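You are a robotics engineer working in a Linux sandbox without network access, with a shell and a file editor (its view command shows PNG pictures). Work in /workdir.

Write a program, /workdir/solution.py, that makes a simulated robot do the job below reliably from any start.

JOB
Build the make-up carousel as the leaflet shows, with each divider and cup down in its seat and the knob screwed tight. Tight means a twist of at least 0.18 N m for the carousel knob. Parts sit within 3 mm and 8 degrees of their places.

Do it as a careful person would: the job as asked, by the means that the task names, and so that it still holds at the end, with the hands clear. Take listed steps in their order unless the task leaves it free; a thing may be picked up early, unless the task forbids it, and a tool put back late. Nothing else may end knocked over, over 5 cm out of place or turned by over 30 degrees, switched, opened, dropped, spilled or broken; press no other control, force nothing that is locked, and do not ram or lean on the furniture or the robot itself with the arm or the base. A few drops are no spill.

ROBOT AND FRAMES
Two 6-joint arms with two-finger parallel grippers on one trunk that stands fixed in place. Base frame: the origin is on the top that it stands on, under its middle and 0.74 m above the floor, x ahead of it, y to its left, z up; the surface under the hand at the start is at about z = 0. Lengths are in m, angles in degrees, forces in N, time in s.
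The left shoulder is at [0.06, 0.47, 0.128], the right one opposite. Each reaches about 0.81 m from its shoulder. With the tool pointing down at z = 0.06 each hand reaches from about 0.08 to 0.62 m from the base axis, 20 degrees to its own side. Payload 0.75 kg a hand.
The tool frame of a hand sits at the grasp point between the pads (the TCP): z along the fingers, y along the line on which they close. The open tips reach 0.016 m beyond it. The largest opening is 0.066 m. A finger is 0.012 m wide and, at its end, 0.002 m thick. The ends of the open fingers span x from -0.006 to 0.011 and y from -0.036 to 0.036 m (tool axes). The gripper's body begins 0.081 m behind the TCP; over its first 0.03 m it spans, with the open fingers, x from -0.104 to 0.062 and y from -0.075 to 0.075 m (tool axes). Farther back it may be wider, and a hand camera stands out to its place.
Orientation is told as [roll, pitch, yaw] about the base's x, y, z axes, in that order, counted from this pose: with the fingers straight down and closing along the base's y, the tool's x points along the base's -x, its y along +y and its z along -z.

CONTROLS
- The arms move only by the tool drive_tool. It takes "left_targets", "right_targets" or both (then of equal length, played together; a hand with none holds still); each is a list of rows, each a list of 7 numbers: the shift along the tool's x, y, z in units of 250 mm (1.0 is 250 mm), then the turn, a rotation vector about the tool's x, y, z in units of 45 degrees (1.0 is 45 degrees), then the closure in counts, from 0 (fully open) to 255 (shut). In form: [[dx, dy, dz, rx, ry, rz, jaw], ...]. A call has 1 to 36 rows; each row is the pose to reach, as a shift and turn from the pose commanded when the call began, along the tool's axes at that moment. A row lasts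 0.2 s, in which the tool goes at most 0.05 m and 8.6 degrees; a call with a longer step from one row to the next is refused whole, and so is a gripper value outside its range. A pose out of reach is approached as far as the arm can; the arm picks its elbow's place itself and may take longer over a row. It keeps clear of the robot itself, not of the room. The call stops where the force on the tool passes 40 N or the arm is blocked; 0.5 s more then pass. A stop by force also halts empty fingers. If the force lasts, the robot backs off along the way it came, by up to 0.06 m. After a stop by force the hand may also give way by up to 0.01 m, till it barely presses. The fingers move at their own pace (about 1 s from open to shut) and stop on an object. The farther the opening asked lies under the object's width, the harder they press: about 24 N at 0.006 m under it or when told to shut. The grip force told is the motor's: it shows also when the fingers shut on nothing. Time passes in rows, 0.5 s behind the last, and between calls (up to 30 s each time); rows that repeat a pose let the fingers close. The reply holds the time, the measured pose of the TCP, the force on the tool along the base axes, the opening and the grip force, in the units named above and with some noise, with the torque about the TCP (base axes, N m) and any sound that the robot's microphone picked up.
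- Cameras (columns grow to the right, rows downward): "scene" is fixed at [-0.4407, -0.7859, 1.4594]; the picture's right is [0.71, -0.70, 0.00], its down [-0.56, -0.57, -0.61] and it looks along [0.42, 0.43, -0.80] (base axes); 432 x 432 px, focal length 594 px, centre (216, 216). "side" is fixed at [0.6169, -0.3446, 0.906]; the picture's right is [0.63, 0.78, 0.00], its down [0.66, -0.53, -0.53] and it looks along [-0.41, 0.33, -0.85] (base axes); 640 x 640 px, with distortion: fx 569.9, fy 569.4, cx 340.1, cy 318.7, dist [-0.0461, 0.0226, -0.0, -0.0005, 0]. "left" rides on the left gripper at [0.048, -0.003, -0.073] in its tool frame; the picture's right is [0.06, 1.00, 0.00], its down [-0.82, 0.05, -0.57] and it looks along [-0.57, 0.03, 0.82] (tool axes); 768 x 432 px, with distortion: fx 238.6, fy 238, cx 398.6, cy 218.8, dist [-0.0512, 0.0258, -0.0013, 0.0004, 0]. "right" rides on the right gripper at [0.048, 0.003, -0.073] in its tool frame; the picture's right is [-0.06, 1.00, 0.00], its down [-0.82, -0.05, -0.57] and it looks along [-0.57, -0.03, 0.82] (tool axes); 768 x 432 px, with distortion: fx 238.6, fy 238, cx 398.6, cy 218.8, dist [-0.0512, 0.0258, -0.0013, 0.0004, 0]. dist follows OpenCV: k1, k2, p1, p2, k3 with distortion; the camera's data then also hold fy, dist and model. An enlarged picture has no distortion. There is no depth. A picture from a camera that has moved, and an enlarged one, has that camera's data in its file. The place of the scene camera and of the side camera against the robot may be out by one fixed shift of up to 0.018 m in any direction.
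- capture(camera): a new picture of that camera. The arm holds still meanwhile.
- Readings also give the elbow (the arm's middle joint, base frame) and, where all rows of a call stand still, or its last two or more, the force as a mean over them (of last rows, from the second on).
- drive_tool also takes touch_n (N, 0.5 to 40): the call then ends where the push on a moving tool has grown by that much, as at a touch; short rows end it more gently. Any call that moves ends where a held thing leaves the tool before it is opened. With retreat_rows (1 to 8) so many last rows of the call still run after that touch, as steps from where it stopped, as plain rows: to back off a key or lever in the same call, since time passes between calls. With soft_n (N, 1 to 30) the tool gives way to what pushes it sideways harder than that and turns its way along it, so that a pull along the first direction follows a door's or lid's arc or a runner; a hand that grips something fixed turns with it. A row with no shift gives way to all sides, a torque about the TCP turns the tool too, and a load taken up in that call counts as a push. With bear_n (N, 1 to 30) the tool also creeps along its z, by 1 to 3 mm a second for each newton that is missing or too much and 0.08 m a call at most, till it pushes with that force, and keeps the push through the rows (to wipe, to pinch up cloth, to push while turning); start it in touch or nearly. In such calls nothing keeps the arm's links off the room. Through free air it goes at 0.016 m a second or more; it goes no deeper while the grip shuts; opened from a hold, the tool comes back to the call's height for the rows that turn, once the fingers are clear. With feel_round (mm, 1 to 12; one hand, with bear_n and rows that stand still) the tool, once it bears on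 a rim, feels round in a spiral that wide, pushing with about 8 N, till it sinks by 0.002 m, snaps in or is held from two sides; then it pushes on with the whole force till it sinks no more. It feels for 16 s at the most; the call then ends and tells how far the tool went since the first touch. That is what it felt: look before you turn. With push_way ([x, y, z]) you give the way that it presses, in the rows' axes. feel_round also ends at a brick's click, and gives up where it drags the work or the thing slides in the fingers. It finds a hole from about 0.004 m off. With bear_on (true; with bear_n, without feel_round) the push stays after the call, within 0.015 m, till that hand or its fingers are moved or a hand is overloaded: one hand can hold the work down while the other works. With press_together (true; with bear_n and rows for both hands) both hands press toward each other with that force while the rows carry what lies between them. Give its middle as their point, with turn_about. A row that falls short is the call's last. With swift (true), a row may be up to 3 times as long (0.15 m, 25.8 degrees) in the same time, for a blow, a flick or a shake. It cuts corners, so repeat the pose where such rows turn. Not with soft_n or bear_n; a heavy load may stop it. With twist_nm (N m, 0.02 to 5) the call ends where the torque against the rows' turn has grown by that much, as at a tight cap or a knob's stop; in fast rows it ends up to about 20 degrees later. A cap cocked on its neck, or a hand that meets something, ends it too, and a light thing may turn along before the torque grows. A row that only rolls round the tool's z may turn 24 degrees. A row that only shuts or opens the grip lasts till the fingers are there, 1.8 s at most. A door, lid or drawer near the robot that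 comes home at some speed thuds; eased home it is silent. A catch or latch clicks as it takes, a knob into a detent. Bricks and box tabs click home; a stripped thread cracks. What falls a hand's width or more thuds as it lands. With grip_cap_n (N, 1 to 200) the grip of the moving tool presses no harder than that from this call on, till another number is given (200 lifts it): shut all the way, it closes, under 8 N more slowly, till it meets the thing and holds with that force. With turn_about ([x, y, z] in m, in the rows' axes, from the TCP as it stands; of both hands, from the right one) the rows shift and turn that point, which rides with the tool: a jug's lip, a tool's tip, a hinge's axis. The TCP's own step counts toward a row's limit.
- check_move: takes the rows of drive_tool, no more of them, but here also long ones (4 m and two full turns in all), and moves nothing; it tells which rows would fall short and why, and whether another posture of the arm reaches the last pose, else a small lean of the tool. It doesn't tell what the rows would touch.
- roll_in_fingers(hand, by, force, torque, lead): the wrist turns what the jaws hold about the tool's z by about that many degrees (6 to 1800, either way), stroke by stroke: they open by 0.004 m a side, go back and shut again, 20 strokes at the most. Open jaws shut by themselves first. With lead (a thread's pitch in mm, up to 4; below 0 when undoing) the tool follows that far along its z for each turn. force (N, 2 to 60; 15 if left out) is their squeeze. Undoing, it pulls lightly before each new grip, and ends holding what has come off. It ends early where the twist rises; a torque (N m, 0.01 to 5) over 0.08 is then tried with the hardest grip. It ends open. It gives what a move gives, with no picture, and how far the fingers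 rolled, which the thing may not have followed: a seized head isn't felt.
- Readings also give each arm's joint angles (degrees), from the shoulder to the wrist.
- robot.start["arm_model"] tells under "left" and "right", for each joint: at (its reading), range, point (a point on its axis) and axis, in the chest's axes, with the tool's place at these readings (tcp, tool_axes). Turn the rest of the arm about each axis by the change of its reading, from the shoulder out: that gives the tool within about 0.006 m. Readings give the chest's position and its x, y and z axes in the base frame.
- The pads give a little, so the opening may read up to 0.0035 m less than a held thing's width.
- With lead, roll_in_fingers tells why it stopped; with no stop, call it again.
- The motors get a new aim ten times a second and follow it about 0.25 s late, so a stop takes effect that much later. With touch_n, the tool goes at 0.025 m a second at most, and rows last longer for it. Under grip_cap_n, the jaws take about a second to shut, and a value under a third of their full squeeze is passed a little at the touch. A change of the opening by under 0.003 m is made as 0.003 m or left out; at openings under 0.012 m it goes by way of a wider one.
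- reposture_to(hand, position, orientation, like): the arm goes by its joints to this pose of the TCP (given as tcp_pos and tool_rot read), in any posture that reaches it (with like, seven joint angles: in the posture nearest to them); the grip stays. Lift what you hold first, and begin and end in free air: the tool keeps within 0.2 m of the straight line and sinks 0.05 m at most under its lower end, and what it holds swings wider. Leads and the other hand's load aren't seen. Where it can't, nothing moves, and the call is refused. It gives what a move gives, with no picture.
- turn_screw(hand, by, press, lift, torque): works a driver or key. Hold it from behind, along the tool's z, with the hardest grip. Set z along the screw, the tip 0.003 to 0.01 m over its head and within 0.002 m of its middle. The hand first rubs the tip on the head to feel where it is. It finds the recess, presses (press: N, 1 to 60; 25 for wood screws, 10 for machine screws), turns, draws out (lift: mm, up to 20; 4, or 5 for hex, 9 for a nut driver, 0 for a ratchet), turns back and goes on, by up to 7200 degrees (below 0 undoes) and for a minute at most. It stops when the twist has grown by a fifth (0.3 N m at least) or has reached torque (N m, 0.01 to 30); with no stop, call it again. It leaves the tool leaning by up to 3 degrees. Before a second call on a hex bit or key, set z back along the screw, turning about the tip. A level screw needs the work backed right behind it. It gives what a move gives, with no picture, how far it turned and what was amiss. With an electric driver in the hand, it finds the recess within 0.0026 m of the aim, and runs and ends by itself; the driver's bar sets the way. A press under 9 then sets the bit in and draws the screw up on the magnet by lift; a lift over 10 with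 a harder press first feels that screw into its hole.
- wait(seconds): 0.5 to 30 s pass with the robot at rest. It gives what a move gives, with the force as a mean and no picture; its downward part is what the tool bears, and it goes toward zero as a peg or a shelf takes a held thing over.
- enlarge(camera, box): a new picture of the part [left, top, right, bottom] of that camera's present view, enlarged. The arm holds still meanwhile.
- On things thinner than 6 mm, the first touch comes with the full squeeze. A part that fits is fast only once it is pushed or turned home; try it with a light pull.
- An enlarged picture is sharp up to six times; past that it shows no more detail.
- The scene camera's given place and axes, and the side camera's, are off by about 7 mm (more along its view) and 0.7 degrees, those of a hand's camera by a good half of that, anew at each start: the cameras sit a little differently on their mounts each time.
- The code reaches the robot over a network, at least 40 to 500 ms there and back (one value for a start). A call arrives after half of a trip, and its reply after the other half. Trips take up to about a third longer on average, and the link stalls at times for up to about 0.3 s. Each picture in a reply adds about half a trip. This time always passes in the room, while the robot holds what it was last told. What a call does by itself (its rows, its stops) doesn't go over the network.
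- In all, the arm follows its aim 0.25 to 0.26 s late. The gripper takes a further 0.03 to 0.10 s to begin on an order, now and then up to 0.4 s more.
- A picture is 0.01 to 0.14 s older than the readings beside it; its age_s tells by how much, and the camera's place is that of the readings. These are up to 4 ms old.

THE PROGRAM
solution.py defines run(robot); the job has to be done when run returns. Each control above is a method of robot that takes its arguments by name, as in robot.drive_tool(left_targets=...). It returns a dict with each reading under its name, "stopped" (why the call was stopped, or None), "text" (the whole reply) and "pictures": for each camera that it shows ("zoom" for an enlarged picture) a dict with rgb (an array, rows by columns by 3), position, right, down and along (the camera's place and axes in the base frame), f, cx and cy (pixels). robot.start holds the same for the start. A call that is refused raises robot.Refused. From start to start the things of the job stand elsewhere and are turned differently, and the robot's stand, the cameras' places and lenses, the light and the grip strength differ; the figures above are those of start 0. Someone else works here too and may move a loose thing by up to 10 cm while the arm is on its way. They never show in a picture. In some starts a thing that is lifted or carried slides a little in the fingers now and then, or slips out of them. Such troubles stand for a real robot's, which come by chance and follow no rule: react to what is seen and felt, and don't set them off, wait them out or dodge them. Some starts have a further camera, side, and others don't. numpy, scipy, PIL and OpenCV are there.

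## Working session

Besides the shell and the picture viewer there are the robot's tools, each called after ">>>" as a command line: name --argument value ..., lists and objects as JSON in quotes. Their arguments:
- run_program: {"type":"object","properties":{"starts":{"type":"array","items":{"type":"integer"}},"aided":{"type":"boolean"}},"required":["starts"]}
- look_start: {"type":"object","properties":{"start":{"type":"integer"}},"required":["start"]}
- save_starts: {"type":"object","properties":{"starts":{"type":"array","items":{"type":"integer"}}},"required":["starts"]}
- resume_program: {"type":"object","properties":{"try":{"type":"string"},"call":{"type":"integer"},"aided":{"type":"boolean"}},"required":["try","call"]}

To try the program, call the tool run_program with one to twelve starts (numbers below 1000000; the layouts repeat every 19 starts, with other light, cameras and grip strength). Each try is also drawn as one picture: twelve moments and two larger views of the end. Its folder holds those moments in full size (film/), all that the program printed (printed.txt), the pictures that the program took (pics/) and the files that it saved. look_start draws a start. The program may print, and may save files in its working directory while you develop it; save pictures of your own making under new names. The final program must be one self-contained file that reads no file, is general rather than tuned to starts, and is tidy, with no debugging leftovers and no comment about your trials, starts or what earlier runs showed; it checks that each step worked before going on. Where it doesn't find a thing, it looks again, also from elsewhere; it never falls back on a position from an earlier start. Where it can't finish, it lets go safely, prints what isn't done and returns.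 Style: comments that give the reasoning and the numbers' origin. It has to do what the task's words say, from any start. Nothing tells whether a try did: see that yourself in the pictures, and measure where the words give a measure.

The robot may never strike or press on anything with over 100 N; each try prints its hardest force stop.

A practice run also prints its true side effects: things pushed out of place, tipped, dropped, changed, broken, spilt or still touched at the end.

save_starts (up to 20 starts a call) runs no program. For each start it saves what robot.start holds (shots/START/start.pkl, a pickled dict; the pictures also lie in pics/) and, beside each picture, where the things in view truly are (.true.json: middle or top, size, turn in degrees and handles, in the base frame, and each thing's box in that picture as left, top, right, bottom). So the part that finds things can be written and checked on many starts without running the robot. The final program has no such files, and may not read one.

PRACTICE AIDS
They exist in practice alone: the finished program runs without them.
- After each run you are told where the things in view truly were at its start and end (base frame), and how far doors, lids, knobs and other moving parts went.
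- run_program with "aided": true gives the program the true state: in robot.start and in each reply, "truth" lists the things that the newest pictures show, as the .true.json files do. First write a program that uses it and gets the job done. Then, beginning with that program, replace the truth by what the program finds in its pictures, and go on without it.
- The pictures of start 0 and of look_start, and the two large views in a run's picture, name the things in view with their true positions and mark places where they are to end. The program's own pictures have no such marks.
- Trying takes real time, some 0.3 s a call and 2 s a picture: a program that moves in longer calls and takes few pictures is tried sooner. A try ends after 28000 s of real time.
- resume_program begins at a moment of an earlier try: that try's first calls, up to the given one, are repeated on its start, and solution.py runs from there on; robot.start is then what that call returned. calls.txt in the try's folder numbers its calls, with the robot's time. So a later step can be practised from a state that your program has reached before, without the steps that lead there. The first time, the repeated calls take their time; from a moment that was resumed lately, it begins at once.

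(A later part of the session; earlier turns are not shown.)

```bash
cd /workdir && cat src/7_job.py src/8_build.py
```

```text
# ---------------------------------------------------------------------------
# Getting to know the arms and the table
# ---------------------------------------------------------------------------

KIT = {'foot': 1, 'turntable': 1, 'cup tray': 1, 'cup': 4, 'dish': 1, 'knob': 1, 'divider': 4,
       'ring': 1, 'sleeve': 2}
POST_TOP = 170.0  # nothing on the table is higher, so above it a hand may move unseeing
UNSURE = spread(8, 5, 10, 10)
CONFIRMED = 1.1   # the trust in a part that has fitted in two pictures
# Pictures of these spots, each some 300 mm across, cover the work area.
SPOTS = [(200, -330), (150, -130), (300, -200), (440, -90), (300, -20),
         (430, 90), (260, 130), (220, 250), (220, 380), (400, -380), (400, 380), (110, 100)]
# The cells of a map of the work area, at half the pegs' height.
CELL = 3
MAP = np.moveaxis(np.mgrid[0:520:CELL, -560:560:CELL, BOARD + 4:BOARD + 5][..., 0], 0, -1)


class Bench:
    """Both arms and all parts: finds the parts, and keeps track of them."""

    def __init__(self, robot):
        self.robot, self.scene = robot, Scene()
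        self.left, self.right = (Arm(self.scene, robot, side) for side in ('left', 'right'))
        self.kit = {kind: [Part(self.scene, kind) for _ in range(count)]
                    for kind, count in KIT.items()}
        self.foot, self.turntable, self.tray, self.dish, self.knob = (
            self.kit[kind][0] for kind in ('foot', 'turntable', 'cup tray', 'dish', 'knob'))
        self.clutter = np.full(MAP.shape[:2], 0.25)  # 0 is bare, 1 an edge; unseen lies between

    def park(self, arm):
        home = shift(300, 0.72 * arm.shoulder[1, 3], 260)
        if norm(arm.tool.place()[:3, 3] - home[:3, 3]) > 20:
            arm.travel(home @ arm.attitude(home[:3, 3], 0, 10 * DEG))

    def outline(self, camera, parts):
        """Points that bound these parts, with room for how unsure they are from this camera."""
        points = []
        for part in parts:
            doubt = 2.5 * np.sqrt(np.diag(self.scene.expect(camera, part)[1])[:3].max()) + 3
            corners = part.shape.hull.corners
            outward = corners - part.shape.middle
            points.append(apply(part.place(),
                                corners + doubt * outward / norm(outward, axis=1)[:, None]))
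        return np.concatenate(points)

    def other(self, arm):
        return self.right if arm is self.left else self.left

    def nearer(self, point):
        return self.left if point[1] > 0 else self.right

    def clashes(self, shape, T):
        """The parts that one more at T would lie in."""
        return [part for part in self.scene.known()
                if part.shape.hull.distance(apply(inv(part.place()) @ T, [shape.middle]))[0] < 7
                or shape.hull.distance(apply(inv(T), [part.middle()]))[0] < 7]

    def discover(self, view, kind):
        """Seeks parts of a kind all over the picture. Better fits oust poorer ones."""
        shape = SHAPES[kind]
        for score, T in view.search(kind):
            place = view.camera.place() @ T
            clashing = self.clashes(shape, place)
            part = min(self.kit[kind], key=lambda part: (part not in clashing, part.trust))
            if clashing:  # it may be the same part, lying otherwise than was thought
                better = (clashing == [part] and part.parent is None and score > part.score
                          and abs(place[:3, 2] @ part.T[:3, 2]) < 0.9)
            else:
                better = score > part.trust
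            if (better and score > GOOD_FIT + 0.05
                    and in_work_area(shape, apply(place, shape.middle))
                    and abs(apply(place, shape.cloud)[:, 2].min() - 3) < 25):
                part.reset(None, place, UNSURE)
                part.trust = 0
                view.take(part, T, score)

    def calibrate(self, arm, part):
        """Learns the arm's errors from several sides of a big part that lies level on a board."""
        side = np.sign(arm.shoulder[1, 3])
        for x, y in 2 * [(370, 260), (330, 130), (330, 380), (220, 260), (430, 200)]:
            arm.travel(arm.viewpoint(np.array([x, side * y, 0]), 400, floor=POST_TOP))
            view = arm.look()
            self.discover(view, part.kind)
            if part.T is not None:
                if self.circle(arm, part, [(arm.q, view.measurement)]):
                    return
                part.lose()
        raise Trouble(f'the {part.kind} is not to be found')

    def circle(self, arm, part, log):
        """Adds views from all round to the log. False if the part has been moved meanwhile."""
        side = np.sign(arm.shoulder[1, 3])
        for swing, tilt in (0, 5), (45, 20), (-45, 10), (-30, 35), (75, 5), (10, 40), (-75, 20):
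            self.replay(arm, part, log)
            T = arm.viewpoint(apply(part.place(), [0, 0, 25]), 300, side * swing * DEG, tilt * DEG,
                              floor=POST_TOP - 15)
            if T is not None:
                arm.travel(T)
                view = arm.look(self.outline(arm.camera, [part]))
                if not view.track(part) or view.surprised:
                    return False
                log.append((arm.q, view.measurement))
        self.replay(arm, part, log)
        return True

    def replay(self, arm, part, log):
        """Errors of several degrees are not small: the filter starts over from its best guess."""
        now = arm.q
        for _ in range(2):
            for frame in arm.base, arm.joints, arm.tool, arm.camera:
                frame.reset(frame.parent, frame.T, frame.sigma)
            level = shift(*part.T[:2, 3], BOARD) @ turn('z', bearing(part.T[:, 0]))
            part.reset(None, level, spread(50, 0.2, 0.05, 20))
            for q, measurement in log:
                arm.arrive(q)
                self.scene.update(arm.camera, part, *measurement)
        arm.arrive(now)

    def note_clutter(self, view):
        """Maps the edges that show between the parts: pegs, rails and the boards' borders."""
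        points = apply(inv(view.camera.place()), MAP)
        shown = view.inside(view.project(points))
        shown[shown] = view.unobstructed(points[shown])
        shown = cv2.erode(shown.astype(np.uint8), np.ones((3, 3))) > 0
        columns, rows = view.project(points[shown]).astype(int).T
        edges = cv2.blur(np.max(view.directions, 0), (5, 5))[rows, columns]
        self.clutter[shown] += 0.7 * (edges - self.clutter[shown])

    def clutter_at(self, points):
        cells = np.round((points[:, :2] - MAP[0, 0, :2]) / CELL).astype(int)
        rows, columns = np.clip(cells, 0, np.array(self.clutter.shape) - 1).T
        return np.sort(self.clutter[rows, columns])[-4:].mean()

    def scan(self, spot, swing, distance):
        """Looks down at a spot: checks the loose parts that show there, and seeks lost ones."""
        arm = self.nearer(spot)
        self.park(self.other(arm))
        T = arm.viewpoint(spot, distance, swing, 5 * DEG, floor=90)
        if T is None:
            return
        arm.travel(T)
        view = arm.look(spot + 0.45 * distance * np.r_[np.eye(3)[:2], -np.eye(3)[:2]])
        sought = [kind for kind in KIT if min(part.trust for part in self.kit[kind]) < CONFIRMED]
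        for part in self.scene.known():
            shown = view.coverage(part.shape, self.scene.expect(arm.camera, part)[0], part)
            if part.parent is None and shown > 0.6 and not view.track(part) and shown > 0.8:
                part.lose()
                sought += [part.kind] * (part.kind not in sought)
        for kind in sought:
            self.discover(view, kind)
        self.note_clutter(view)

    def survey(self, needed):
        """Seeks lost parts till each has been seen a second time, from elsewhere.

        What isn't found is left till its kind is needed: other parts may be hiding it till then.
        """
        def doubtful():
            return [part for part in self.scene.parts if part.trust < CONFIRMED
                    and (not part.given_up or part.kind in ('foot', needed))]

        for swing in np.array([0, 45, -45, 20, -20]) * DEG:
            for spot in [part.last_place for part in doubtful() if part.last_place is not None]:
                self.scan(spot * [1, 1, 0], swing, 300)
            for x, y in SPOTS:
                if any(part.trust < GOOD_FIT + 0.15 for part in doubtful()):
                    self.scan(np.array([x, y, 0]), swing, 300)
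            for aside in np.array([50, -50]) * DEG:
                for part in doubtful():
                    if 0 < part.trust < CONFIRMED:
                        self.scan(part.middle(), swing + aside, 230)
        for part in doubtful():
            part.given_up = True
        for kind in 'foot', needed:
            if not any(part.is_known() and part.seat is None for part in self.kit[kind]):
                raise Trouble(f'no {kind} is to be found')

    def observe(self, arm, parts):
        view = arm.look(self.outline(arm.camera, parts))
        return [view.track(part) for part in parts]

    def find_carousel(self):
        """Looks at the carousel from above. If it has been pushed or moved, it is sought widely."""
        top = next((part for part in (self.tray, self.turntable) if part.seat), self.foot)
        arm = min(self.scene.arms, key=lambda arm: (arm.held is not None,
                                                    arm is not self.nearer(top.middle())))
        self.park(self.other(arm))
        for doubt, swing in (3, 0), (3, 40), (50, -40), (0, 0):
            self.foot.loosen(spread(doubt, 0, 0, 0))
            T = arm.viewpoint(top.middle(), 330, swing * DEG, floor=POST_TOP + 20)
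            if T is not None:
                arm.travel(T)
                if self.observe(arm, [top])[0]:
                    return
        top.lose()
        if top.is_known():
            raise Trouble('the carousel is not to be found')


# ---------------------------------------------------------------------------
# Picking parts up and seating them
# ---------------------------------------------------------------------------

# Where a part is held: its width there, the height on its axis, and how far the tips go past that.
GRIPS = {'ring': (42, 5.3, 1), 'turntable': (12, 115, 4), 'sleeve': (22, 25, 4),
         'divider': (4, 48, 5), 'cup tray': (22, 12, 3), 'cup': (32, 35, 4), 'dish': (22, 10.5, 3),
         'knob': (30, 23, 10)}
SPARE = 12.0   # by how much the fingers open wider than the part
BACK = 45.0    # the straight stretch before and after a grip
IN_HAND, LET_GO = spread(2, 1.5, 2, 2), spread(1, 0.7, 2, 2)
STUD_TIP, POST_END = 146.0, 133.0  # on the turntable


def grip_pose(kind, tilt):
    """The tool's pose in the part's frame, leaning by `tilt` toward the part's -x."""
    _, height, past = GRIPS[kind]
    return shift(z=height) @ turn('y', -tilt) @ FINGERS_DOWN @ shift(z=past - TIP)


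def symmetries(shape):
    """The turns that leave a part as it was. Plain cream parts also go in upside down."""
    count = shape.symmetry or 24
    turns = [turn('z', 2 * np.pi * k / count) for k in range(count)]
    over = shift(z=shape.height) @ turn('x', np.pi)
    return turns + [over @ T for T in turns if shape.colour == 'cream']


class Seat:
    """A place T on a parent part, or on the table.

    Higher than `free` above it, the part can go sideways; from `entry` down it is a close fit.
    Between the two it is best kept `berth` along the seat's x, and so it is as it lands, when
    the arm gives way by about a millimetre.
    """

    def __init__(self, parent, T, free, entry, berth=0.0):
        self.parent, self.T, self.free, self.entry, self.berth = parent, T, free, entry, berth
        self.part = None

    def place(self):
        return self.parent.place() @ self.T if self.parent else self.T

    def miss(self, part):
        """Where the part's middle is against its place, and how far its axis leans."""
        T = inv(self.place()) @ part.place()
        return apply(T, part.shape.middle) - part.shape.middle, min(lean(T), np.pi - lean(T))

    def holds(self, part):
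        """The job's limits of 3 mm and 8 degrees, less the error of seeing."""
        offset, tilt = self.miss(part)
        return norm(offset[:2]) < 2.7 and abs(offset[2]) < 2 and tilt < 6 * DEG


class Fitter(Bench):
    """Puts parts in their seats."""

    def ease(self, arm, poses, points, gap, floor=PEG_TOP):
        """How comfortable these tool poses are: up to about 2, and below 0 if they won't do."""
        joints = [arm.solve(T) for T in poses]
        reach = min(margin(q) for q in joints) / DEG
        if reach < 1.5:
            return -1
        room = min(arm.clearance(T, points, gap, floor=floor) for T in poses)
        if room < 1.5:
            return -1
        twist = abs(joints[0][3]) + abs(joints[0][5]) / 2
        ease = max(0.05, min(room, 10) / 10 + min(reach, 14) / 14 - 0.2 * twist)
        for failure in arm.failures:  # rather close the fingers another way, or lean otherwise
            T = inv(failure) @ poses[0]
            if norm(T[:3, 3]) < BACK + 15:
                ease *= 1 - T[1, 1]**8 * (0.7 if T[0, 0] > 0.95 else 0.4)
        return ease

    def best_pick(self, arm, part, grip, points):
        """The easiest of the like grips on a part: its ease, and the tool's pose on the part."""
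        gap = GRIPS[part.kind][0] + SPARE
        ground = apply(part.place(), part.shape.cloud)[:, 2].min()
        tips = [(x, side * (gap / 2 + y), TIP)
                for x in (-6, -2, 2, 6) for y in (-3, 0, 3, 6) for side in (1, -1)]
        options = []
        for hold in (like @ grip for like in symmetries(part.shape)):
            T = part.place() @ hold
            poses, swept = [T, T @ shift(z=-BACK), shift(z=BACK) @ T], apply(T, tips)
            ease = self.ease(arm, poses, points, gap, floor=ground - 1) * (1 - abs(T[2, 1]))
            if swept[:, 2].min() < PEG_TOP + 2:
                ease *= 1 - 0.9 * self.clutter_at(swept)
            options.append((ease, hold))
        return max(options, key=lambda option: option[0])

    def best_seat(self, arm, part, grip, seats):
        """The easiest way to seat a part held by `grip`: its ease, the seat and the part's turn."""
        points, gap = arm.obstacles([part], other_hand=False), GRIPS[part.kind][0] + SPARE
        options = []
        for seat, like in itertools.product(seats, symmetries(part.shape)):
            T = seat.place() @ like @ grip
            poses = [T, T @ shift(z=-BACK), shift(z=seat.free + 15) @ T]
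            options.append((self.ease(arm, poses, points, gap, floor=0), seat, like))
        return max(options, key=lambda option: option[0])

    def plan(self, parts, seats):
        """The arm, part and grip that suit best both where the part lies and where it goes.

        If no grip suits both, it is the best one for picking up, and has to be changed on the way.
        """
        best = 0, None
        tilts = sorted(range(-70, 71, 10), key=lambda tilt: abs(tilt - 22))
        for tilt, arm in itertools.product(tilts, self.scene.arms):
            grip, weight = grip_pose(parts[0].kind, tilt * DEG), 1 - abs(tilt - 22) / 120
            seating, points = None, arm.obstacles(other_hand=False)
            for part in parts:
                picking, hold = self.best_pick(arm, part, grip, points)
                if picking * weight > best[0]:
                    seating = seating or self.best_seat(arm, part, grip, seats)
                    merit = max(min(picking, seating[0]), 0.01 * picking) * weight
                    best = max(best, (merit, (arm, part, hold)), key=lambda option: option[0])
        if best[1] is None:
            for part in parts:
                part.lose()
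            raise Trouble(f'no way to grip a {parts[0].kind}')
        return best[1]

    def approach(self, arm, part, hold, others=()):
        """Brings the open fingers in along their length, looking as they go."""
        arm.open_to(GRIPS[part.kind][0] + SPARE)
        arm.travel(part.place() @ hold @ shift(z=-BACK))
        for back in 22, 0:
            if not any(self.observe(arm, [*others, part])):
                part.lose()
                raise Trouble(f'the {part.kind} has been moved')
            if not arm.creep(part.place() @ hold @ shift(z=-back), 8 if back else 3):
                raise Trouble(f'something is in the way of the grip on the {part.kind}')
        self.observe(arm, [*others, part])
        arm.settle(part.place() @ hold, 1)

    def shut_on(self, arm, part):
        """The pads give, so the opening reads up to 3.5 mm less than the part's width."""
        arm.open_to(0)
        if not (arm.grips(part) and -4.5 < arm.gap - GRIPS[part.kind][0] < 2):
            part.lose()
            raise Trouble(f'the fingers missed the {part.kind}')

    def fetch(self, arm, part, hold):
        self.park(self.other(arm))
        self.approach(arm, part, hold)
        self.shut_on(arm, part)
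        part.hand_over(arm.tool, IN_HAND)
        # The pads bring the part to the middle between them, and square with them.
        off = to_vector(part.T @ hold) * [1, 0, 1, 0, 1, 0]
        part.reset(arm.tool, from_vector(off) @ inv(hold), IN_HAND)
        arm.held, arm.refusals = part, 0
        arm.go(shift(z=BACK) @ arm.aim())
        self.observe(arm, [part])

    def watch(self, arm, part):
        """Takes the free hand's camera to where it sees the whole carousel from the side.

        The holding hand's camera sees a divider edge-on, so this one has to see its face.
        """
        if arm.jaw:
            arm.open_to(OPEN)
        middle, swing = apply(self.foot.place(), [0, 0, 100]), 0
        if part.kind == 'divider':
            swing = (bearing(part.place()[:, 0]) - arm.heading(middle)) % np.pi - np.pi / 2
        T = arm.viewpoint(middle, 310, np.clip(swing, -55 * DEG, 55 * DEG), tilt=35 * DEG)
        if T is not None and distance_between(T, arm.tool.place())[0] > 20:
            arm.travel(T)

    def check(self, part, seat):
        """Both cameras look at a part and at what it goes on. False if neither finds the latter."""
        supports = [seat.parent]
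        if seat.parent not in (self.foot, self.turntable):
            supports.insert(0, self.turntable)
        supports[0].loosen(spread(0.4, 0.05, 0.2, 2))  # the foot slides, the turntable spins
        for loose in supports[1:] + [part]:
            rocking = 1.5 if loose is self.tray and loose.seat else 0.4  # under the cups
            loose.loosen(spread(0.2, 0.2, rocking, 0.7))
        seen = [self.observe(arm, supports + [part])
                for arm in sorted(self.scene.arms, key=lambda arm: arm.held is not part)]
        return any(any(results[:-1]) for results in seen)

    def insert(self, arm, part, seat, like):
        """Lowers the held part into its seat. Where it lands on something, it is lifted again."""
        def goal(height):
            berth = 0 if 0 <= height <= seat.entry else seat.berth
            return seat.place() @ shift(berth, 0, height) @ like @ inv(part.T)

        def offset():
            return (inv(seat.place()) @ part.place() @ inv(like))[:3, 3]

        def in_line():
            """Beside its slot a divider is at least 7 mm off, and the other parts more."""
            return norm(offset()[:2]) < 4.5

        def lower():
            """Goes down in stages, with a look after each, and no further than the first touch."""
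            for height in sorted({seat.free + 7, seat.entry + 7}, reverse=True):
                if offset()[2] > height - 5:
                    if not arm.creep(goal(height), 4):
                        return
                    self.check(part, seat)
                    arm.settle(goal(height), 2)
            if arm.enter(goal(seat.entry)):
                self.check(part, seat)
                if in_line() and arm.creep(goal(min(4, seat.entry - 6)), 8):
                    arm.creep(goal(-4), 1.5)

        self.park(self.other(arm))
        arm.travel(goal(seat.free + 20))
        self.watch(self.other(arm), part)
        if not self.check(part, seat):
            raise Trouble('the carousel has been moved')
        arm.settle(goal(seat.free + 15), 2)
        bias = arm.bias
        for _ in range(4):
            lower()
            arm.relax(bias)
            self.check(part, seat)
            if in_line() and offset()[2] < 3.5:
                # A divider may come to lean in its slot, which takes it 2.5 mm off its place.
                # That leaves little for it to be off along the slot.
                if part.kind == 'divider' and abs(offset()[0]) > 0.7:
                    arm.settle(goal(1.5), 0.6)
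                return
            rise = 12 if in_line() else max(12, seat.free + 12 - offset()[2])
            arm.go(shift(z=rise) @ arm.aim())
            self.check(part, seat)
        arm.refusals += 1
        raise Trouble(f'the {part.kind} does not go in')

    def release(self, arm, part, parent):
        part.hand_over(parent, LET_GO)
        arm.held = None
        arm.open_to(GRIPS[part.kind][0] + SPARE)
        arm.go(arm.aim() @ shift(z=-BACK))

    def free_spots(self, part):
        """Ways to leave a part on the table, the best first.

        A good spot is bare, open all round, well away from the carousel, and handy for the arm
        that is nearer to the carousel. A sleeve may also be left lying, as it doesn't roll.
        """
        arm, centre = self.nearer(self.foot.middle()), self.foot.middle()[:2]
        points = arm.obstacles([part], other_hand=False)[:, :2]
        patch = np.mgrid[-1:1:21j, -1:1:21j].reshape(2, -1).T * (part.shape.radius + 8)

        def merit(spot):
            free = min(norm(points - spot, axis=1).min(), norm(centre - spot) - 130)
            return (min(free - part.shape.radius, 70) - 80 * self.clutter_at(patch + spot)
                    - 0.15 * abs(norm(arm.shoulder[:2, 3] - spot) - 380))

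        rests = [IDENTITY]
        if part.kind == 'sleeve':
            rests += [resting(part.shape, turn('z', way * DEG) @ turn('y', 90 * DEG))
                      for way in (0, 45, 90, 135)]
        spots = sorted(itertools.product(range(130, 440, 20), range(-360, 361, 20)), key=merit)
        return [Seat(None, shift(*spot) @ rest, PEG_TOP, 0)
                for spot in spots[:-150:-1] for rest in rests]

    def set_down(self, arm):
        part = arm.held
        self.park(self.other(arm))
        for spot in self.free_spots(part):
            ease, _, like = self.best_seat(arm, part, inv(part.T), [spot])
            if ease > 0.5:
                goal = spot.place() @ like @ inv(part.T)
                arm.travel(shift(z=PEG_TOP + 12) @ goal)
                if arm.creep(shift(z=BOARD + 3) @ goal, 2):  # else it has come down on a peg
                    arm.creep(shift(z=-4) @ goal, 1.5)
                    self.release(arm, part, None)
                    self.observe(arm, [part])
                    return
                arm.go(shift(z=PEG_TOP + 12) @ goal)
        raise Trouble(f'there is no place to put the {part.kind} down')

    def mount(self, kind, seats):
        """Takes one more part of a kind to one of these seats, or at least a step nearer to it."""
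        if not any(arm.held for arm in self.scene.arms):
            self.survey(kind)
            loose = [part for part in self.kit[kind] if part.is_known() and part.seat is None]
            self.fetch(*self.plan([part for part in loose if part.parent] or loose, seats))
        arm = self.left if self.left.held else self.right
        part = arm.held
        ease, seat, like = self.best_seat(arm, part, inv(part.T), seats)
        # After two refusals the part may well lie otherwise in the fingers than it seems to. It is
        # put down for a new grip, except for a divider, which would fall over.
        if ease < 0 or (arm.refusals > 1 and kind != 'divider'):
            self.set_down(arm)
            return
        self.insert(arm, part, seat, like)
        self.release(arm, part, seat.parent)
        self.check(part, seat)
        if not seat.holds(part):
            raise Trouble(f'the {part.kind} is not down in its seat')
        seat.part, part.seat = part, seat

    def spin(self, handle, angle):
        """Turns the turntable by its post, or by the hub of a part that is keyed to the post."""
        turntable, gap, options = self.turntable, GRIPS[handle.kind][0] + SPARE, []

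        def carried(T, count):
            return [turntable.place() @ turn('z', part) @ inv(turntable.place()) @ T
                    for part in np.linspace(0, angle, count)]

        for arm in self.scene.arms:
            points = arm.obstacles(other_hand=False)
            for tilt, like in itertools.product((10, 20, 30), symmetries(handle.shape)):
                hold = like @ grip_pose(handle.kind, tilt * DEG)
                T = handle.place() @ hold
                poses = [T] + carried(T @ shift(z=-BACK), 3)
                if np.ptp([arm.solve(T)[5] for T in poses]) < np.pi:
                    options.append((self.ease(arm, poses, points, gap), arm, hold))
        _, arm, hold = max(options, key=lambda option: option[0])
        self.park(self.other(arm))
        self.approach(arm, handle, hold)
        self.shut_on(arm, handle)
        arm.follow([arm.solve(T) for T in carried(arm.aim(), 20)])
        turntable.T = turntable.T @ turn('z', angle)
        turntable.loosen(spread(1, 0.2, 0.5, 3))
        arm.open_to(gap)
        arm.go(arm.aim() @ shift(z=-BACK))
        self.find_carousel()
```

```bash
cd /workdir && cp -r src src_bak_1510 && cat src/3_filter.py src/5_view.py
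```

```text
# ---------------------------------------------------------------------------
# What is where: one Kalman filter over the arms' errors and all parts' poses
# ---------------------------------------------------------------------------

class Scene:
    """Holds the frames, six unknowns each, and their joint covariance."""

    def __init__(self):
        self.frames, self.parts, self.arms = [], [], []
        self.covariance = np.zeros((0, 0))

    def enlist(self, frame):
        self.frames.append(frame)
        self.covariance = np.pad(self.covariance, (0, 6))
        return slice(len(self.covariance) - 6, len(self.covariance))

    def known(self, but=()):
        return [part for part in self.parts if part.is_known() and part not in but]

    def relative(self, frame, other):
        """The pose of `other` in `frame`, and how the unknowns move it, in its own axes."""
        (A, moves_a), (B, moves_b) = frame.locate(), other.locate()
        return inv(A) @ B, adjoint(inv(B)) @ (moves_b - moves_a)

    def expect(self, camera, part):
        T, H = self.relative(camera, part)
        return T, H @ self.covariance @ H.T

    def update(self, camera, part, T, A, b, limit=np.inf):
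        """Takes in the equations A x = b of a fit at T, unless they surprise beyond `limit`."""
        expected, H = self.relative(camera, part)
        PH = self.covariance @ H.T
        damping = inv(np.eye(6) + A @ H @ PH)
        push = damping @ (b + A @ to_vector(inv(expected) @ T))
        if push @ H @ PH @ push > limit:
            return False
        step = PH @ push
        self.covariance -= PH @ damping @ A @ PH.T
        self.covariance = (self.covariance + self.covariance.T) / 2
        for frame in self.frames:
            if frame.T is not None:
                frame.nudge(step[frame.slots])
        return True


class Frame:
    """A pose T in a parent frame (None for the room), with its uncertainty in the scene."""

    def __init__(self, scene, parent, T, sigma):
        self.scene, self.slots = scene, scene.enlist(self)
        self.reset(parent, T, sigma)

    def reset(self, parent, T, sigma):
        """Forgets what was known of this frame."""
        self.parent, self.T, self.sigma = parent, T, sigma
        self.scene.covariance[self.slots] = self.scene.covariance[:, self.slots] = 0
        self.loosen(sigma)

    def play(self, sigma):
        """The covariance of an unseen move of about that size."""
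        return np.diag(sigma**2)

    def loosen(self, sigma):
        self.scene.covariance[self.slots, self.slots] += self.play(sigma)

    def nudge(self, step):
        self.T = self.T @ from_vector(step)

    def is_known(self):
        return self.T is not None and (self.parent is None or self.parent.is_known())

    def place(self):
        """The pose in the room."""
        return self.T if self.parent is None else self.parent.place() @ self.T

    def locate(self):
        """The pose in the room, and the small motion that each unknown gives it."""
        if self.parent is None:
            T, moves = self.T, np.zeros((6, len(self.scene.covariance)))
        else:
            T, moves = self.parent.locate()
            T = T @ self.T
        moves[:, self.slots] = adjoint(T)
        return T, moves


class Joints(Frame):
    """The arm from shoulder to tool. Its unknowns are the offsets of the six joints' readings."""

    def __init__(self, scene, base, sigma):
        super().__init__(scene, base, IDENTITY, sigma)
        self.offsets = self.q = np.zeros(6)

    def set(self, q):
        self.q, self.T = q, forward(q + self.offsets)

    def nudge(self, step):
        self.offsets = self.offsets + step
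        self.set(self.q)

    def locate(self):
        base, moves = self.parent.locate()
        frames = joint_frames(self.q + self.offsets)
        moves[:, self.slots] = np.transpose([adjoint(base @ T)[:, 3 + 'xyz'.index(axis)]
                                             for T, axis in zip(frames, JOINT_AXES)])
        return base @ self.T, moves


class Part(Frame):
    """A part of the carousel. Its parent is the room, a tool, or the part that it sits on."""

    def __init__(self, scene, kind):
        self.kind, self.shape = kind, SHAPES[kind]
        super().__init__(scene, None, None, np.zeros(6))
        self.trust = self.score = 0  # the sum of the scores of its fits, and the last of them
        self.last_place = self.seat = None
        self.given_up = False        # a search of the whole table has not brought it to light
        scene.parts.append(self)

    def is_held(self):
        return any(self.parent is arm.tool for arm in self.scene.arms)

    def play(self, sigma):
        ways = np.eye(6)
        if self.is_held():  # it can slide along the pads, and swing about the line between them
            ways = adjoint(inv(self.T)) * [1, 0.25, 1, 0.25, 1.4, 0.25]
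        if not self.shape.symmetry:  # a round part's turn neither shows nor matters
            ways[5] = 0
        return ways * sigma**2 @ ways.T

    def lose(self):
        """Has the part sought anew, unless it is in the carousel, which is sought as a whole."""
        if self.seat is None and not any(part.parent is self for part in self.scene.parts):
            self.trust, self.last_place = 0, self.middle()
            self.reset(None, None, np.zeros(6))

    def middle(self):
        return apply(self.place(), self.shape.middle)

    def hand_over(self, parent, sigma):
        """Keeps the part where it is, but ties it to another parent."""
        self.reset(parent, inv(parent.place()) @ self.place() if parent else self.place(), sigma)


# ---------------------------------------------------------------------------
# Following and finding parts in a hand camera's picture
# ---------------------------------------------------------------------------

BOARD = 6.0        # thickness of the boards that most parts stand on
GOOD_FIT = 0.55    # a right fit has 0.7 to 0.95 of its samples on edges, a wrong one under 0.5
SURE_FIT = 0.68
SURPRISE = 40      # chi-square (6 degrees of freedom) beyond which a part has moved
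SHAPE_SLACK, MOVED = spread(0.4, 0.4, 0.3, 0.3), spread(5, 5, 5, 5)
# Fixed random directions, to try a fit from several sides of an uncertain pose.
SCATTER = np.random.default_rng(0).normal(size=(24, 6))


def colour_mask(rgb, colour):
    """Grey, cream and wood lie on one line of hues; pink and green lie off it, gold beyond."""
    level = np.log(rgb + 6)
    yellow = level[..., 1] - level[..., 2]
    red = level[..., 0] - level[..., 1] - yellow / 2
    if colour == 'pink':
        return (red > 0.13) & (yellow < 0.3)
    if colour == 'green':
        return (red < -0.13) & (level[..., 1] > level[..., 0] + 0.05)
    if colour == 'gold':
        return yellow > 0.56
    return (abs(red) < 0.13) & (yellow < (0.25 if colour == 'dark' else 0.36))


def resting(shape, T):
    """T moved so that the part lies on z = 0, with its middle over the origin."""
    x, y, _ = apply(T, shape.middle)
    return shift(-x, -y, -apply(T, shape.cloud)[:, 2].min()) @ T


@functools.cache
def rest_poses(kind):
    """The ways in which a part may lie: upright, leaning on a board's edge, or fallen over."""
    shape = SHAPES[kind]
    period = 360 // shape.symmetry if shape.symmetry else 1
    attitudes = [(0, 0, yaw) for yaw in range(0, period, 15)]
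    if kind not in ('foot', 'divider'):
        attitudes += itertools.product(range(0, 360, 60), [15 if shape.radius < 30 else 8],
                                       range(0, period, 23))
    fallen = {'sleeve': (180, 90, 68), 'cup': (360, 90), 'knob': (360, 76)}
    span, *tilts = fallen.get(kind, (0,))
    attitudes += itertools.product(range(0, span, 18), tilts, [0])
    poses = [turn('z', way * DEG) @ turn('y', tilt * DEG) @ turn('z', yaw * DEG)
             for way, tilt, yaw in attitudes]
    if kind == 'divider':
        poses += [turn('z', yaw * DEG) @ turn('x', 90 * DEG) for yaw in range(0, 180, 15)]
    return [resting(shape, T) for T in poses]


def in_work_area(shape, points):
    """The stretch of table before the robot and short of the leaflet, which shows parts too.

    The leaflet's white lower edge, at about x = 505, would pass for a cream part.
    """
    far = 488 if shape.colour == 'cream' else 515
    return (points[..., 0] > 0) & (points[..., 0] < far) & (abs(points[..., 1]) < 560)


class View(Image):
    """A picture of an arm's camera. It must be used up before that arm moves on."""

    def __init__(self, arm, picture):
        super().__init__(picture)
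        self.arm, self.scene, self.camera = arm, arm.scene, arm.camera
        self.masks = {}

    def unobstructed(self, points, own=None):
        """Which points show: in the picture, and behind no hand and no part but `own`."""
        free = self.inside(self.project(points)) & (points[:, 2] > 20)
        to_camera = inv(self.camera.place())
        rays = points / norm(points, axis=1)[:, None]
        for part in self.scene.known(but=[own]):
            T = to_camera @ part.place()
            middle = apply(T, part.shape.middle)
            near = free & (norm(np.cross(rays, middle), axis=1) < part.shape.reach)
            if near.any():
                free[near] = ~part.shape.hides(apply(inv(T), points[near]), inv(T)[:3, 3])
        for arm in self.scene.arms:
            T = inv(to_camera @ arm.tool.place())
            bodies = finger_bodies(arm.gap) if arm is self.arm else hand_bodies(arm.gap)
            for body, offset in bodies:
                free &= ~body.hides(apply(T, points) - offset, T[:3, 3] - offset, grow=0.7)
        return free

    def visible(self, shape, T, own=None):
        samples, place = shape.samples(inv(T)[:3, 3]), self.camera.place() @ T
        if shape is SHAPES['divider'] and place[2, 3] < 20 and lean(place) < 30 * DEG:
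            samples = samples[samples[:, 0, 2] > 10]  # the rails on its board hide the rest
        return samples[self.unobstructed(apply(T, samples[:, 0]), own)]

    def coverage(self, shape, T, own=None):
        """The share of the part's near side that nothing else hides."""
        return self.unobstructed(apply(T, shape.samples(inv(T)[:3, 3])[:, 0]), own).mean()

    def colour_share(self, shape, T):
        """How much of the part's visible surface has the part's colour."""
        eye, mask = inv(T)[:3, 3], self.mask(shape.colour)
        if shape.colour == 'cream':
            heights = apply(self.camera.place() @ T, shape.cloud)[:, 2]
            points = shape.cloud[heights > heights.max() - 4]
            mask = cv2.dilate(mask.astype(np.uint8), np.ones((5, 5)))
        else:
            points = 0.85 * shape.cloud[::1 + len(shape.cloud) // 120] + 0.15 * shape.middle
            points = points[shape.hides(eye + 1.5 * (points - eye), eye, grow=0)]
        points = apply(T, points)
        points = points[self.unobstructed(points * (1 - 5 / norm(eye)))]
        columns, rows = self.project(points).round().astype(int).T
        return mask[rows, columns].sum() / (len(points) + 1)

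    def mask(self, colour):
        if colour not in self.masks:
            self.masks[colour] = colour_mask(self.rgb, colour)
            if colour == 'cream':  # facing up, it has far more blue than table or wood round it
                blue = self.rgb[..., 2]
                half = int(np.clip(10 * self.f / self.camera.place()[2, 3], 10, 40))
                around = cv2.medianBlur(blue[::4, ::4].astype(np.uint8), 2 * half + 1)
                self.masks[colour] &= blue > 1.22 * cv2.resize(around, self.size) + 3
        return self.masks[colour]

    def scale(self, shape, T):
        """Pixels per mm at the part."""
        return self.f / max(apply(T, shape.middle)[2], 40)

    def refine(self, shape, T, expected, covariance, reach, own=None):
        """Fits from T, narrowing down from `reach` px. Gives a score (0..1) and the pose."""
        information = inv(covariance)
        for reaches in [reach * 0.65**k for k in range(8) if reach * 0.65**k > 3.5], [3, 2], None:
            samples = self.visible(shape, T, own)
            if len(samples) < 20:
                return 0, T
            if reaches is not None:
                T = self.fit(samples, T, expected, information, reaches)
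        # A few samples match by chance more easily than many.
        return self.support(samples, T) * len(samples) / (len(samples) + 8), T

    def match(self, part, expected, covariance):
        """The best fit of a part near its expected pose."""
        shape = part.shape
        samples = self.visible(shape, expected, part)
        if len(samples) < 20:
            return None, expected
        poses = [expected @ from_vector(v) for v in SCATTER @ np.linalg.cholesky(covariance).T]
        pixels = self.project(np.array([apply(T, samples[:, 0]) for T in poses]))
        doubt = np.sqrt(pixels.var(0).sum(1).mean())
        cell = int(np.clip(doubt / 5, 1, 6))
        slid = sorted((self.slide(samples, T, cell, min(2 * doubt, 14 * cell))
                       for T in [expected] + poses), key=lambda result: -result[0])
        fits = [self.refine(shape, T, expected, covariance, reach, part)
                for T, reach in [(expected, min(2 + 2 * doubt, 10)), (slid[0][1], 3 + 3 * cell)]
                + [(T, 2 + 2 * cell) for _, T in slid[1:3]]]

        def merit(result):
            miss = to_vector(inv(expected) @ result[1])
            return result[0] - 0.002 * miss @ np.linalg.solve(covariance, miss)
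        return max(fits, key=merit)

    def measure(self, part, T):
        """The equations of the fit at T, weakened for errors that all its samples share."""
        samples = self.visible(part.shape, T, part)
        A, b = self.equations(samples[:, 0], self.find_edges(samples, T, 2), T, 1)
        # The shapes are good to 0.15 mm. An error in size reads as one in distance.
        size = np.sqrt(samples[:, 0].var(0).sum())
        depth = inv(T)[:3, 3] * 0.1 / size
        shared = np.diag(np.r_[np.full(3, 0.15), np.full(3, 0.1 / size + 0.03 * DEG)]**2)
        shared[:3, :3] += np.outer(depth, depth)
        weaken = inv(np.eye(6) + A @ shared)
        return T, weaken @ A, weaken @ b

    def spun(self, part, T):
        """T turned about its axis to where the part matches best."""
        turns = (T @ turn('z', angle) for angle in np.arange(-45, 45, 2) * DEG)
        views = ((self.visible(part.shape, T, part), T) for T in turns)
        return max((self.slide(samples, T, 2, 2) for samples, T in views if len(samples)),
                   key=lambda result: result[0], default=(0, T))[1]

    def track(self, part):
        """Updates a known part. True: seen. False: not where it should be. None: out of sight."""
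        expected, covariance = self.scene.expect(self.camera, part)
        covariance += np.diag(SHAPE_SLACK**2)
        score, T = self.match(part, expected, covariance)
        if score is None:
            return None
        # A middling fit may be partly on the wrong edges, or the part has slid. A wider search
        # meets more false fits, the more so with few samples, and has to be clearly better.
        if score < SURE_FIT:
            wide = 0, expected
            for _ in range(2):
                again = self.match(part, wide[1], covariance + part.play(MOVED))
                wide = again if (again[0] or 0) > wide[0] else wide
            samples = len(self.visible(part.shape, wide[1], part))
            distant = part.is_held() and part.parent is not self.arm.tool
            if wide[0] > max(score, GOOD_FIT + 0.05 * distant) + 0.05 + 3 / (samples + 1):
                score, T = wide
        # The long round rim of a tray gives a middling fit however the tray is turned.
        if (score < SURE_FIT + 0.08 and part.kind in ('turntable', 'cup tray')
                and not part.is_held()):
            again = self.match(part, self.spun(part, T), covariance + part.play(MOVED / 5))
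            if (again[0] or 0) > max(score, GOOD_FIT) + 0.08:
                score, T = again
        if score > GOOD_FIT:
            self.take(part, T, score)
        return score > GOOD_FIT

    def take(self, part, T, score):
        self.measurement = self.measure(part, T)
        self.surprised = not self.scene.update(self.camera, part, *self.measurement, SURPRISE)
        if self.surprised:
            part.loosen(MOVED)
            self.scene.update(self.camera, part, *self.measurement)
        part.trust, part.score = part.trust + score, score

    def seeds(self, shape, count):
        """Places in the room, at the part's height, that show its colour and edges all round."""
        camera = self.camera.place()
        pixels = np.mgrid[4:self.size[0]:4, 4:self.size[1]:4].reshape(2, -1).T
        rays = np.c_[(pixels - self.centre) / self.f, np.ones(len(pixels))]
        height = min(shape.height / 2, 20) + BOARD / 2
        depth = (camera[2, 3] - height) / np.maximum(-rays @ camera[2, :3], 0.3)
        places = apply(camera, rays * depth[:, None])
        radius = shape.radius * self.f / depth

        def window_mean(layer, size):
            total = cv2.integral(layer.astype(np.float32))
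            (x0, y0), (x1, y1) = (np.clip(pixels + side * size[:, None], 0, self.size).astype(int).T
                                  for side in (-1, 1))
            return (total[y1, x1] - total[y0, x1] - total[y1, x0] + total[y0, x0]) / (2 * size)**2

        edges = [window_mean(layer, 1.4 * radius) * radius for layer in self.directions]
        cornered = np.minimum(edges[:4], edges[4:]).max(0)
        coloured = window_mean(self.mask(shape.colour), 0.7 * radius)
        coloured *= 3 if shape.colour == 'cream' else 1  # only its narrow top face counts
        promise = coloured * np.minimum(cornered, 1.2) * (coloured > 0.25)
        hopeful = np.flatnonzero((promise > 0.1) & in_work_area(shape, places))
        hopeful = hopeful[self.unobstructed((rays * depth[:, None])[hopeful])]
        found = []
        while len(hopeful) and len(found) < count:
            found.append(places[hopeful[promise[hopeful].argmax()]])
            hopeful = hopeful[norm(places[hopeful] - found[-1], axis=1) > shape.radius]
        return found

    def search(self, kind):
        """The fits of a whole part lying in any way anywhere in the picture, best first."""
        shape, to_camera = SHAPES[kind], inv(self.camera.place())
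        guesses = []
        for x, y, _ in self.seeds(shape, 3 if shape.radius > 50 else 20):
            here = []
            for rest in rest_poses(kind):
                T = to_camera @ shift(x, y, BOARD / 2) @ rest
                radius = shape.radius * self.scale(shape, T)
                cell = int(np.clip(round(radius / 14), 1, 10))
                samples = shape.samples(inv(T)[:3, 3])
                here.append((*self.slide(samples, T, cell, 0.8 * radius), cell))
            guesses += sorted(here, key=lambda guess: -guess[0])[:3]

        def credit(T):
            # A fallen part has more ways to match by chance than a standing one.
            standing = abs((self.camera.place() @ T)[2, 2]) > 0.85
            return (min(1, self.colour_share(shape, T) / 0.6)
                    * min(1, self.coverage(shape, T) / 0.8) * (1 if standing else 0.9))

        fits = []
        for _, T, cell in sorted(guesses, key=lambda guess: -guess[0] * credit(guess[1]))[:24]:
            score, T = self.refine(shape, T, T, np.diag(spread(8, 8, 8, 10)**2), 3 + 2.5 * cell)
            fits.append((score * credit(T), T))
        return sorted(fits, key=lambda fit: -fit[0])
```

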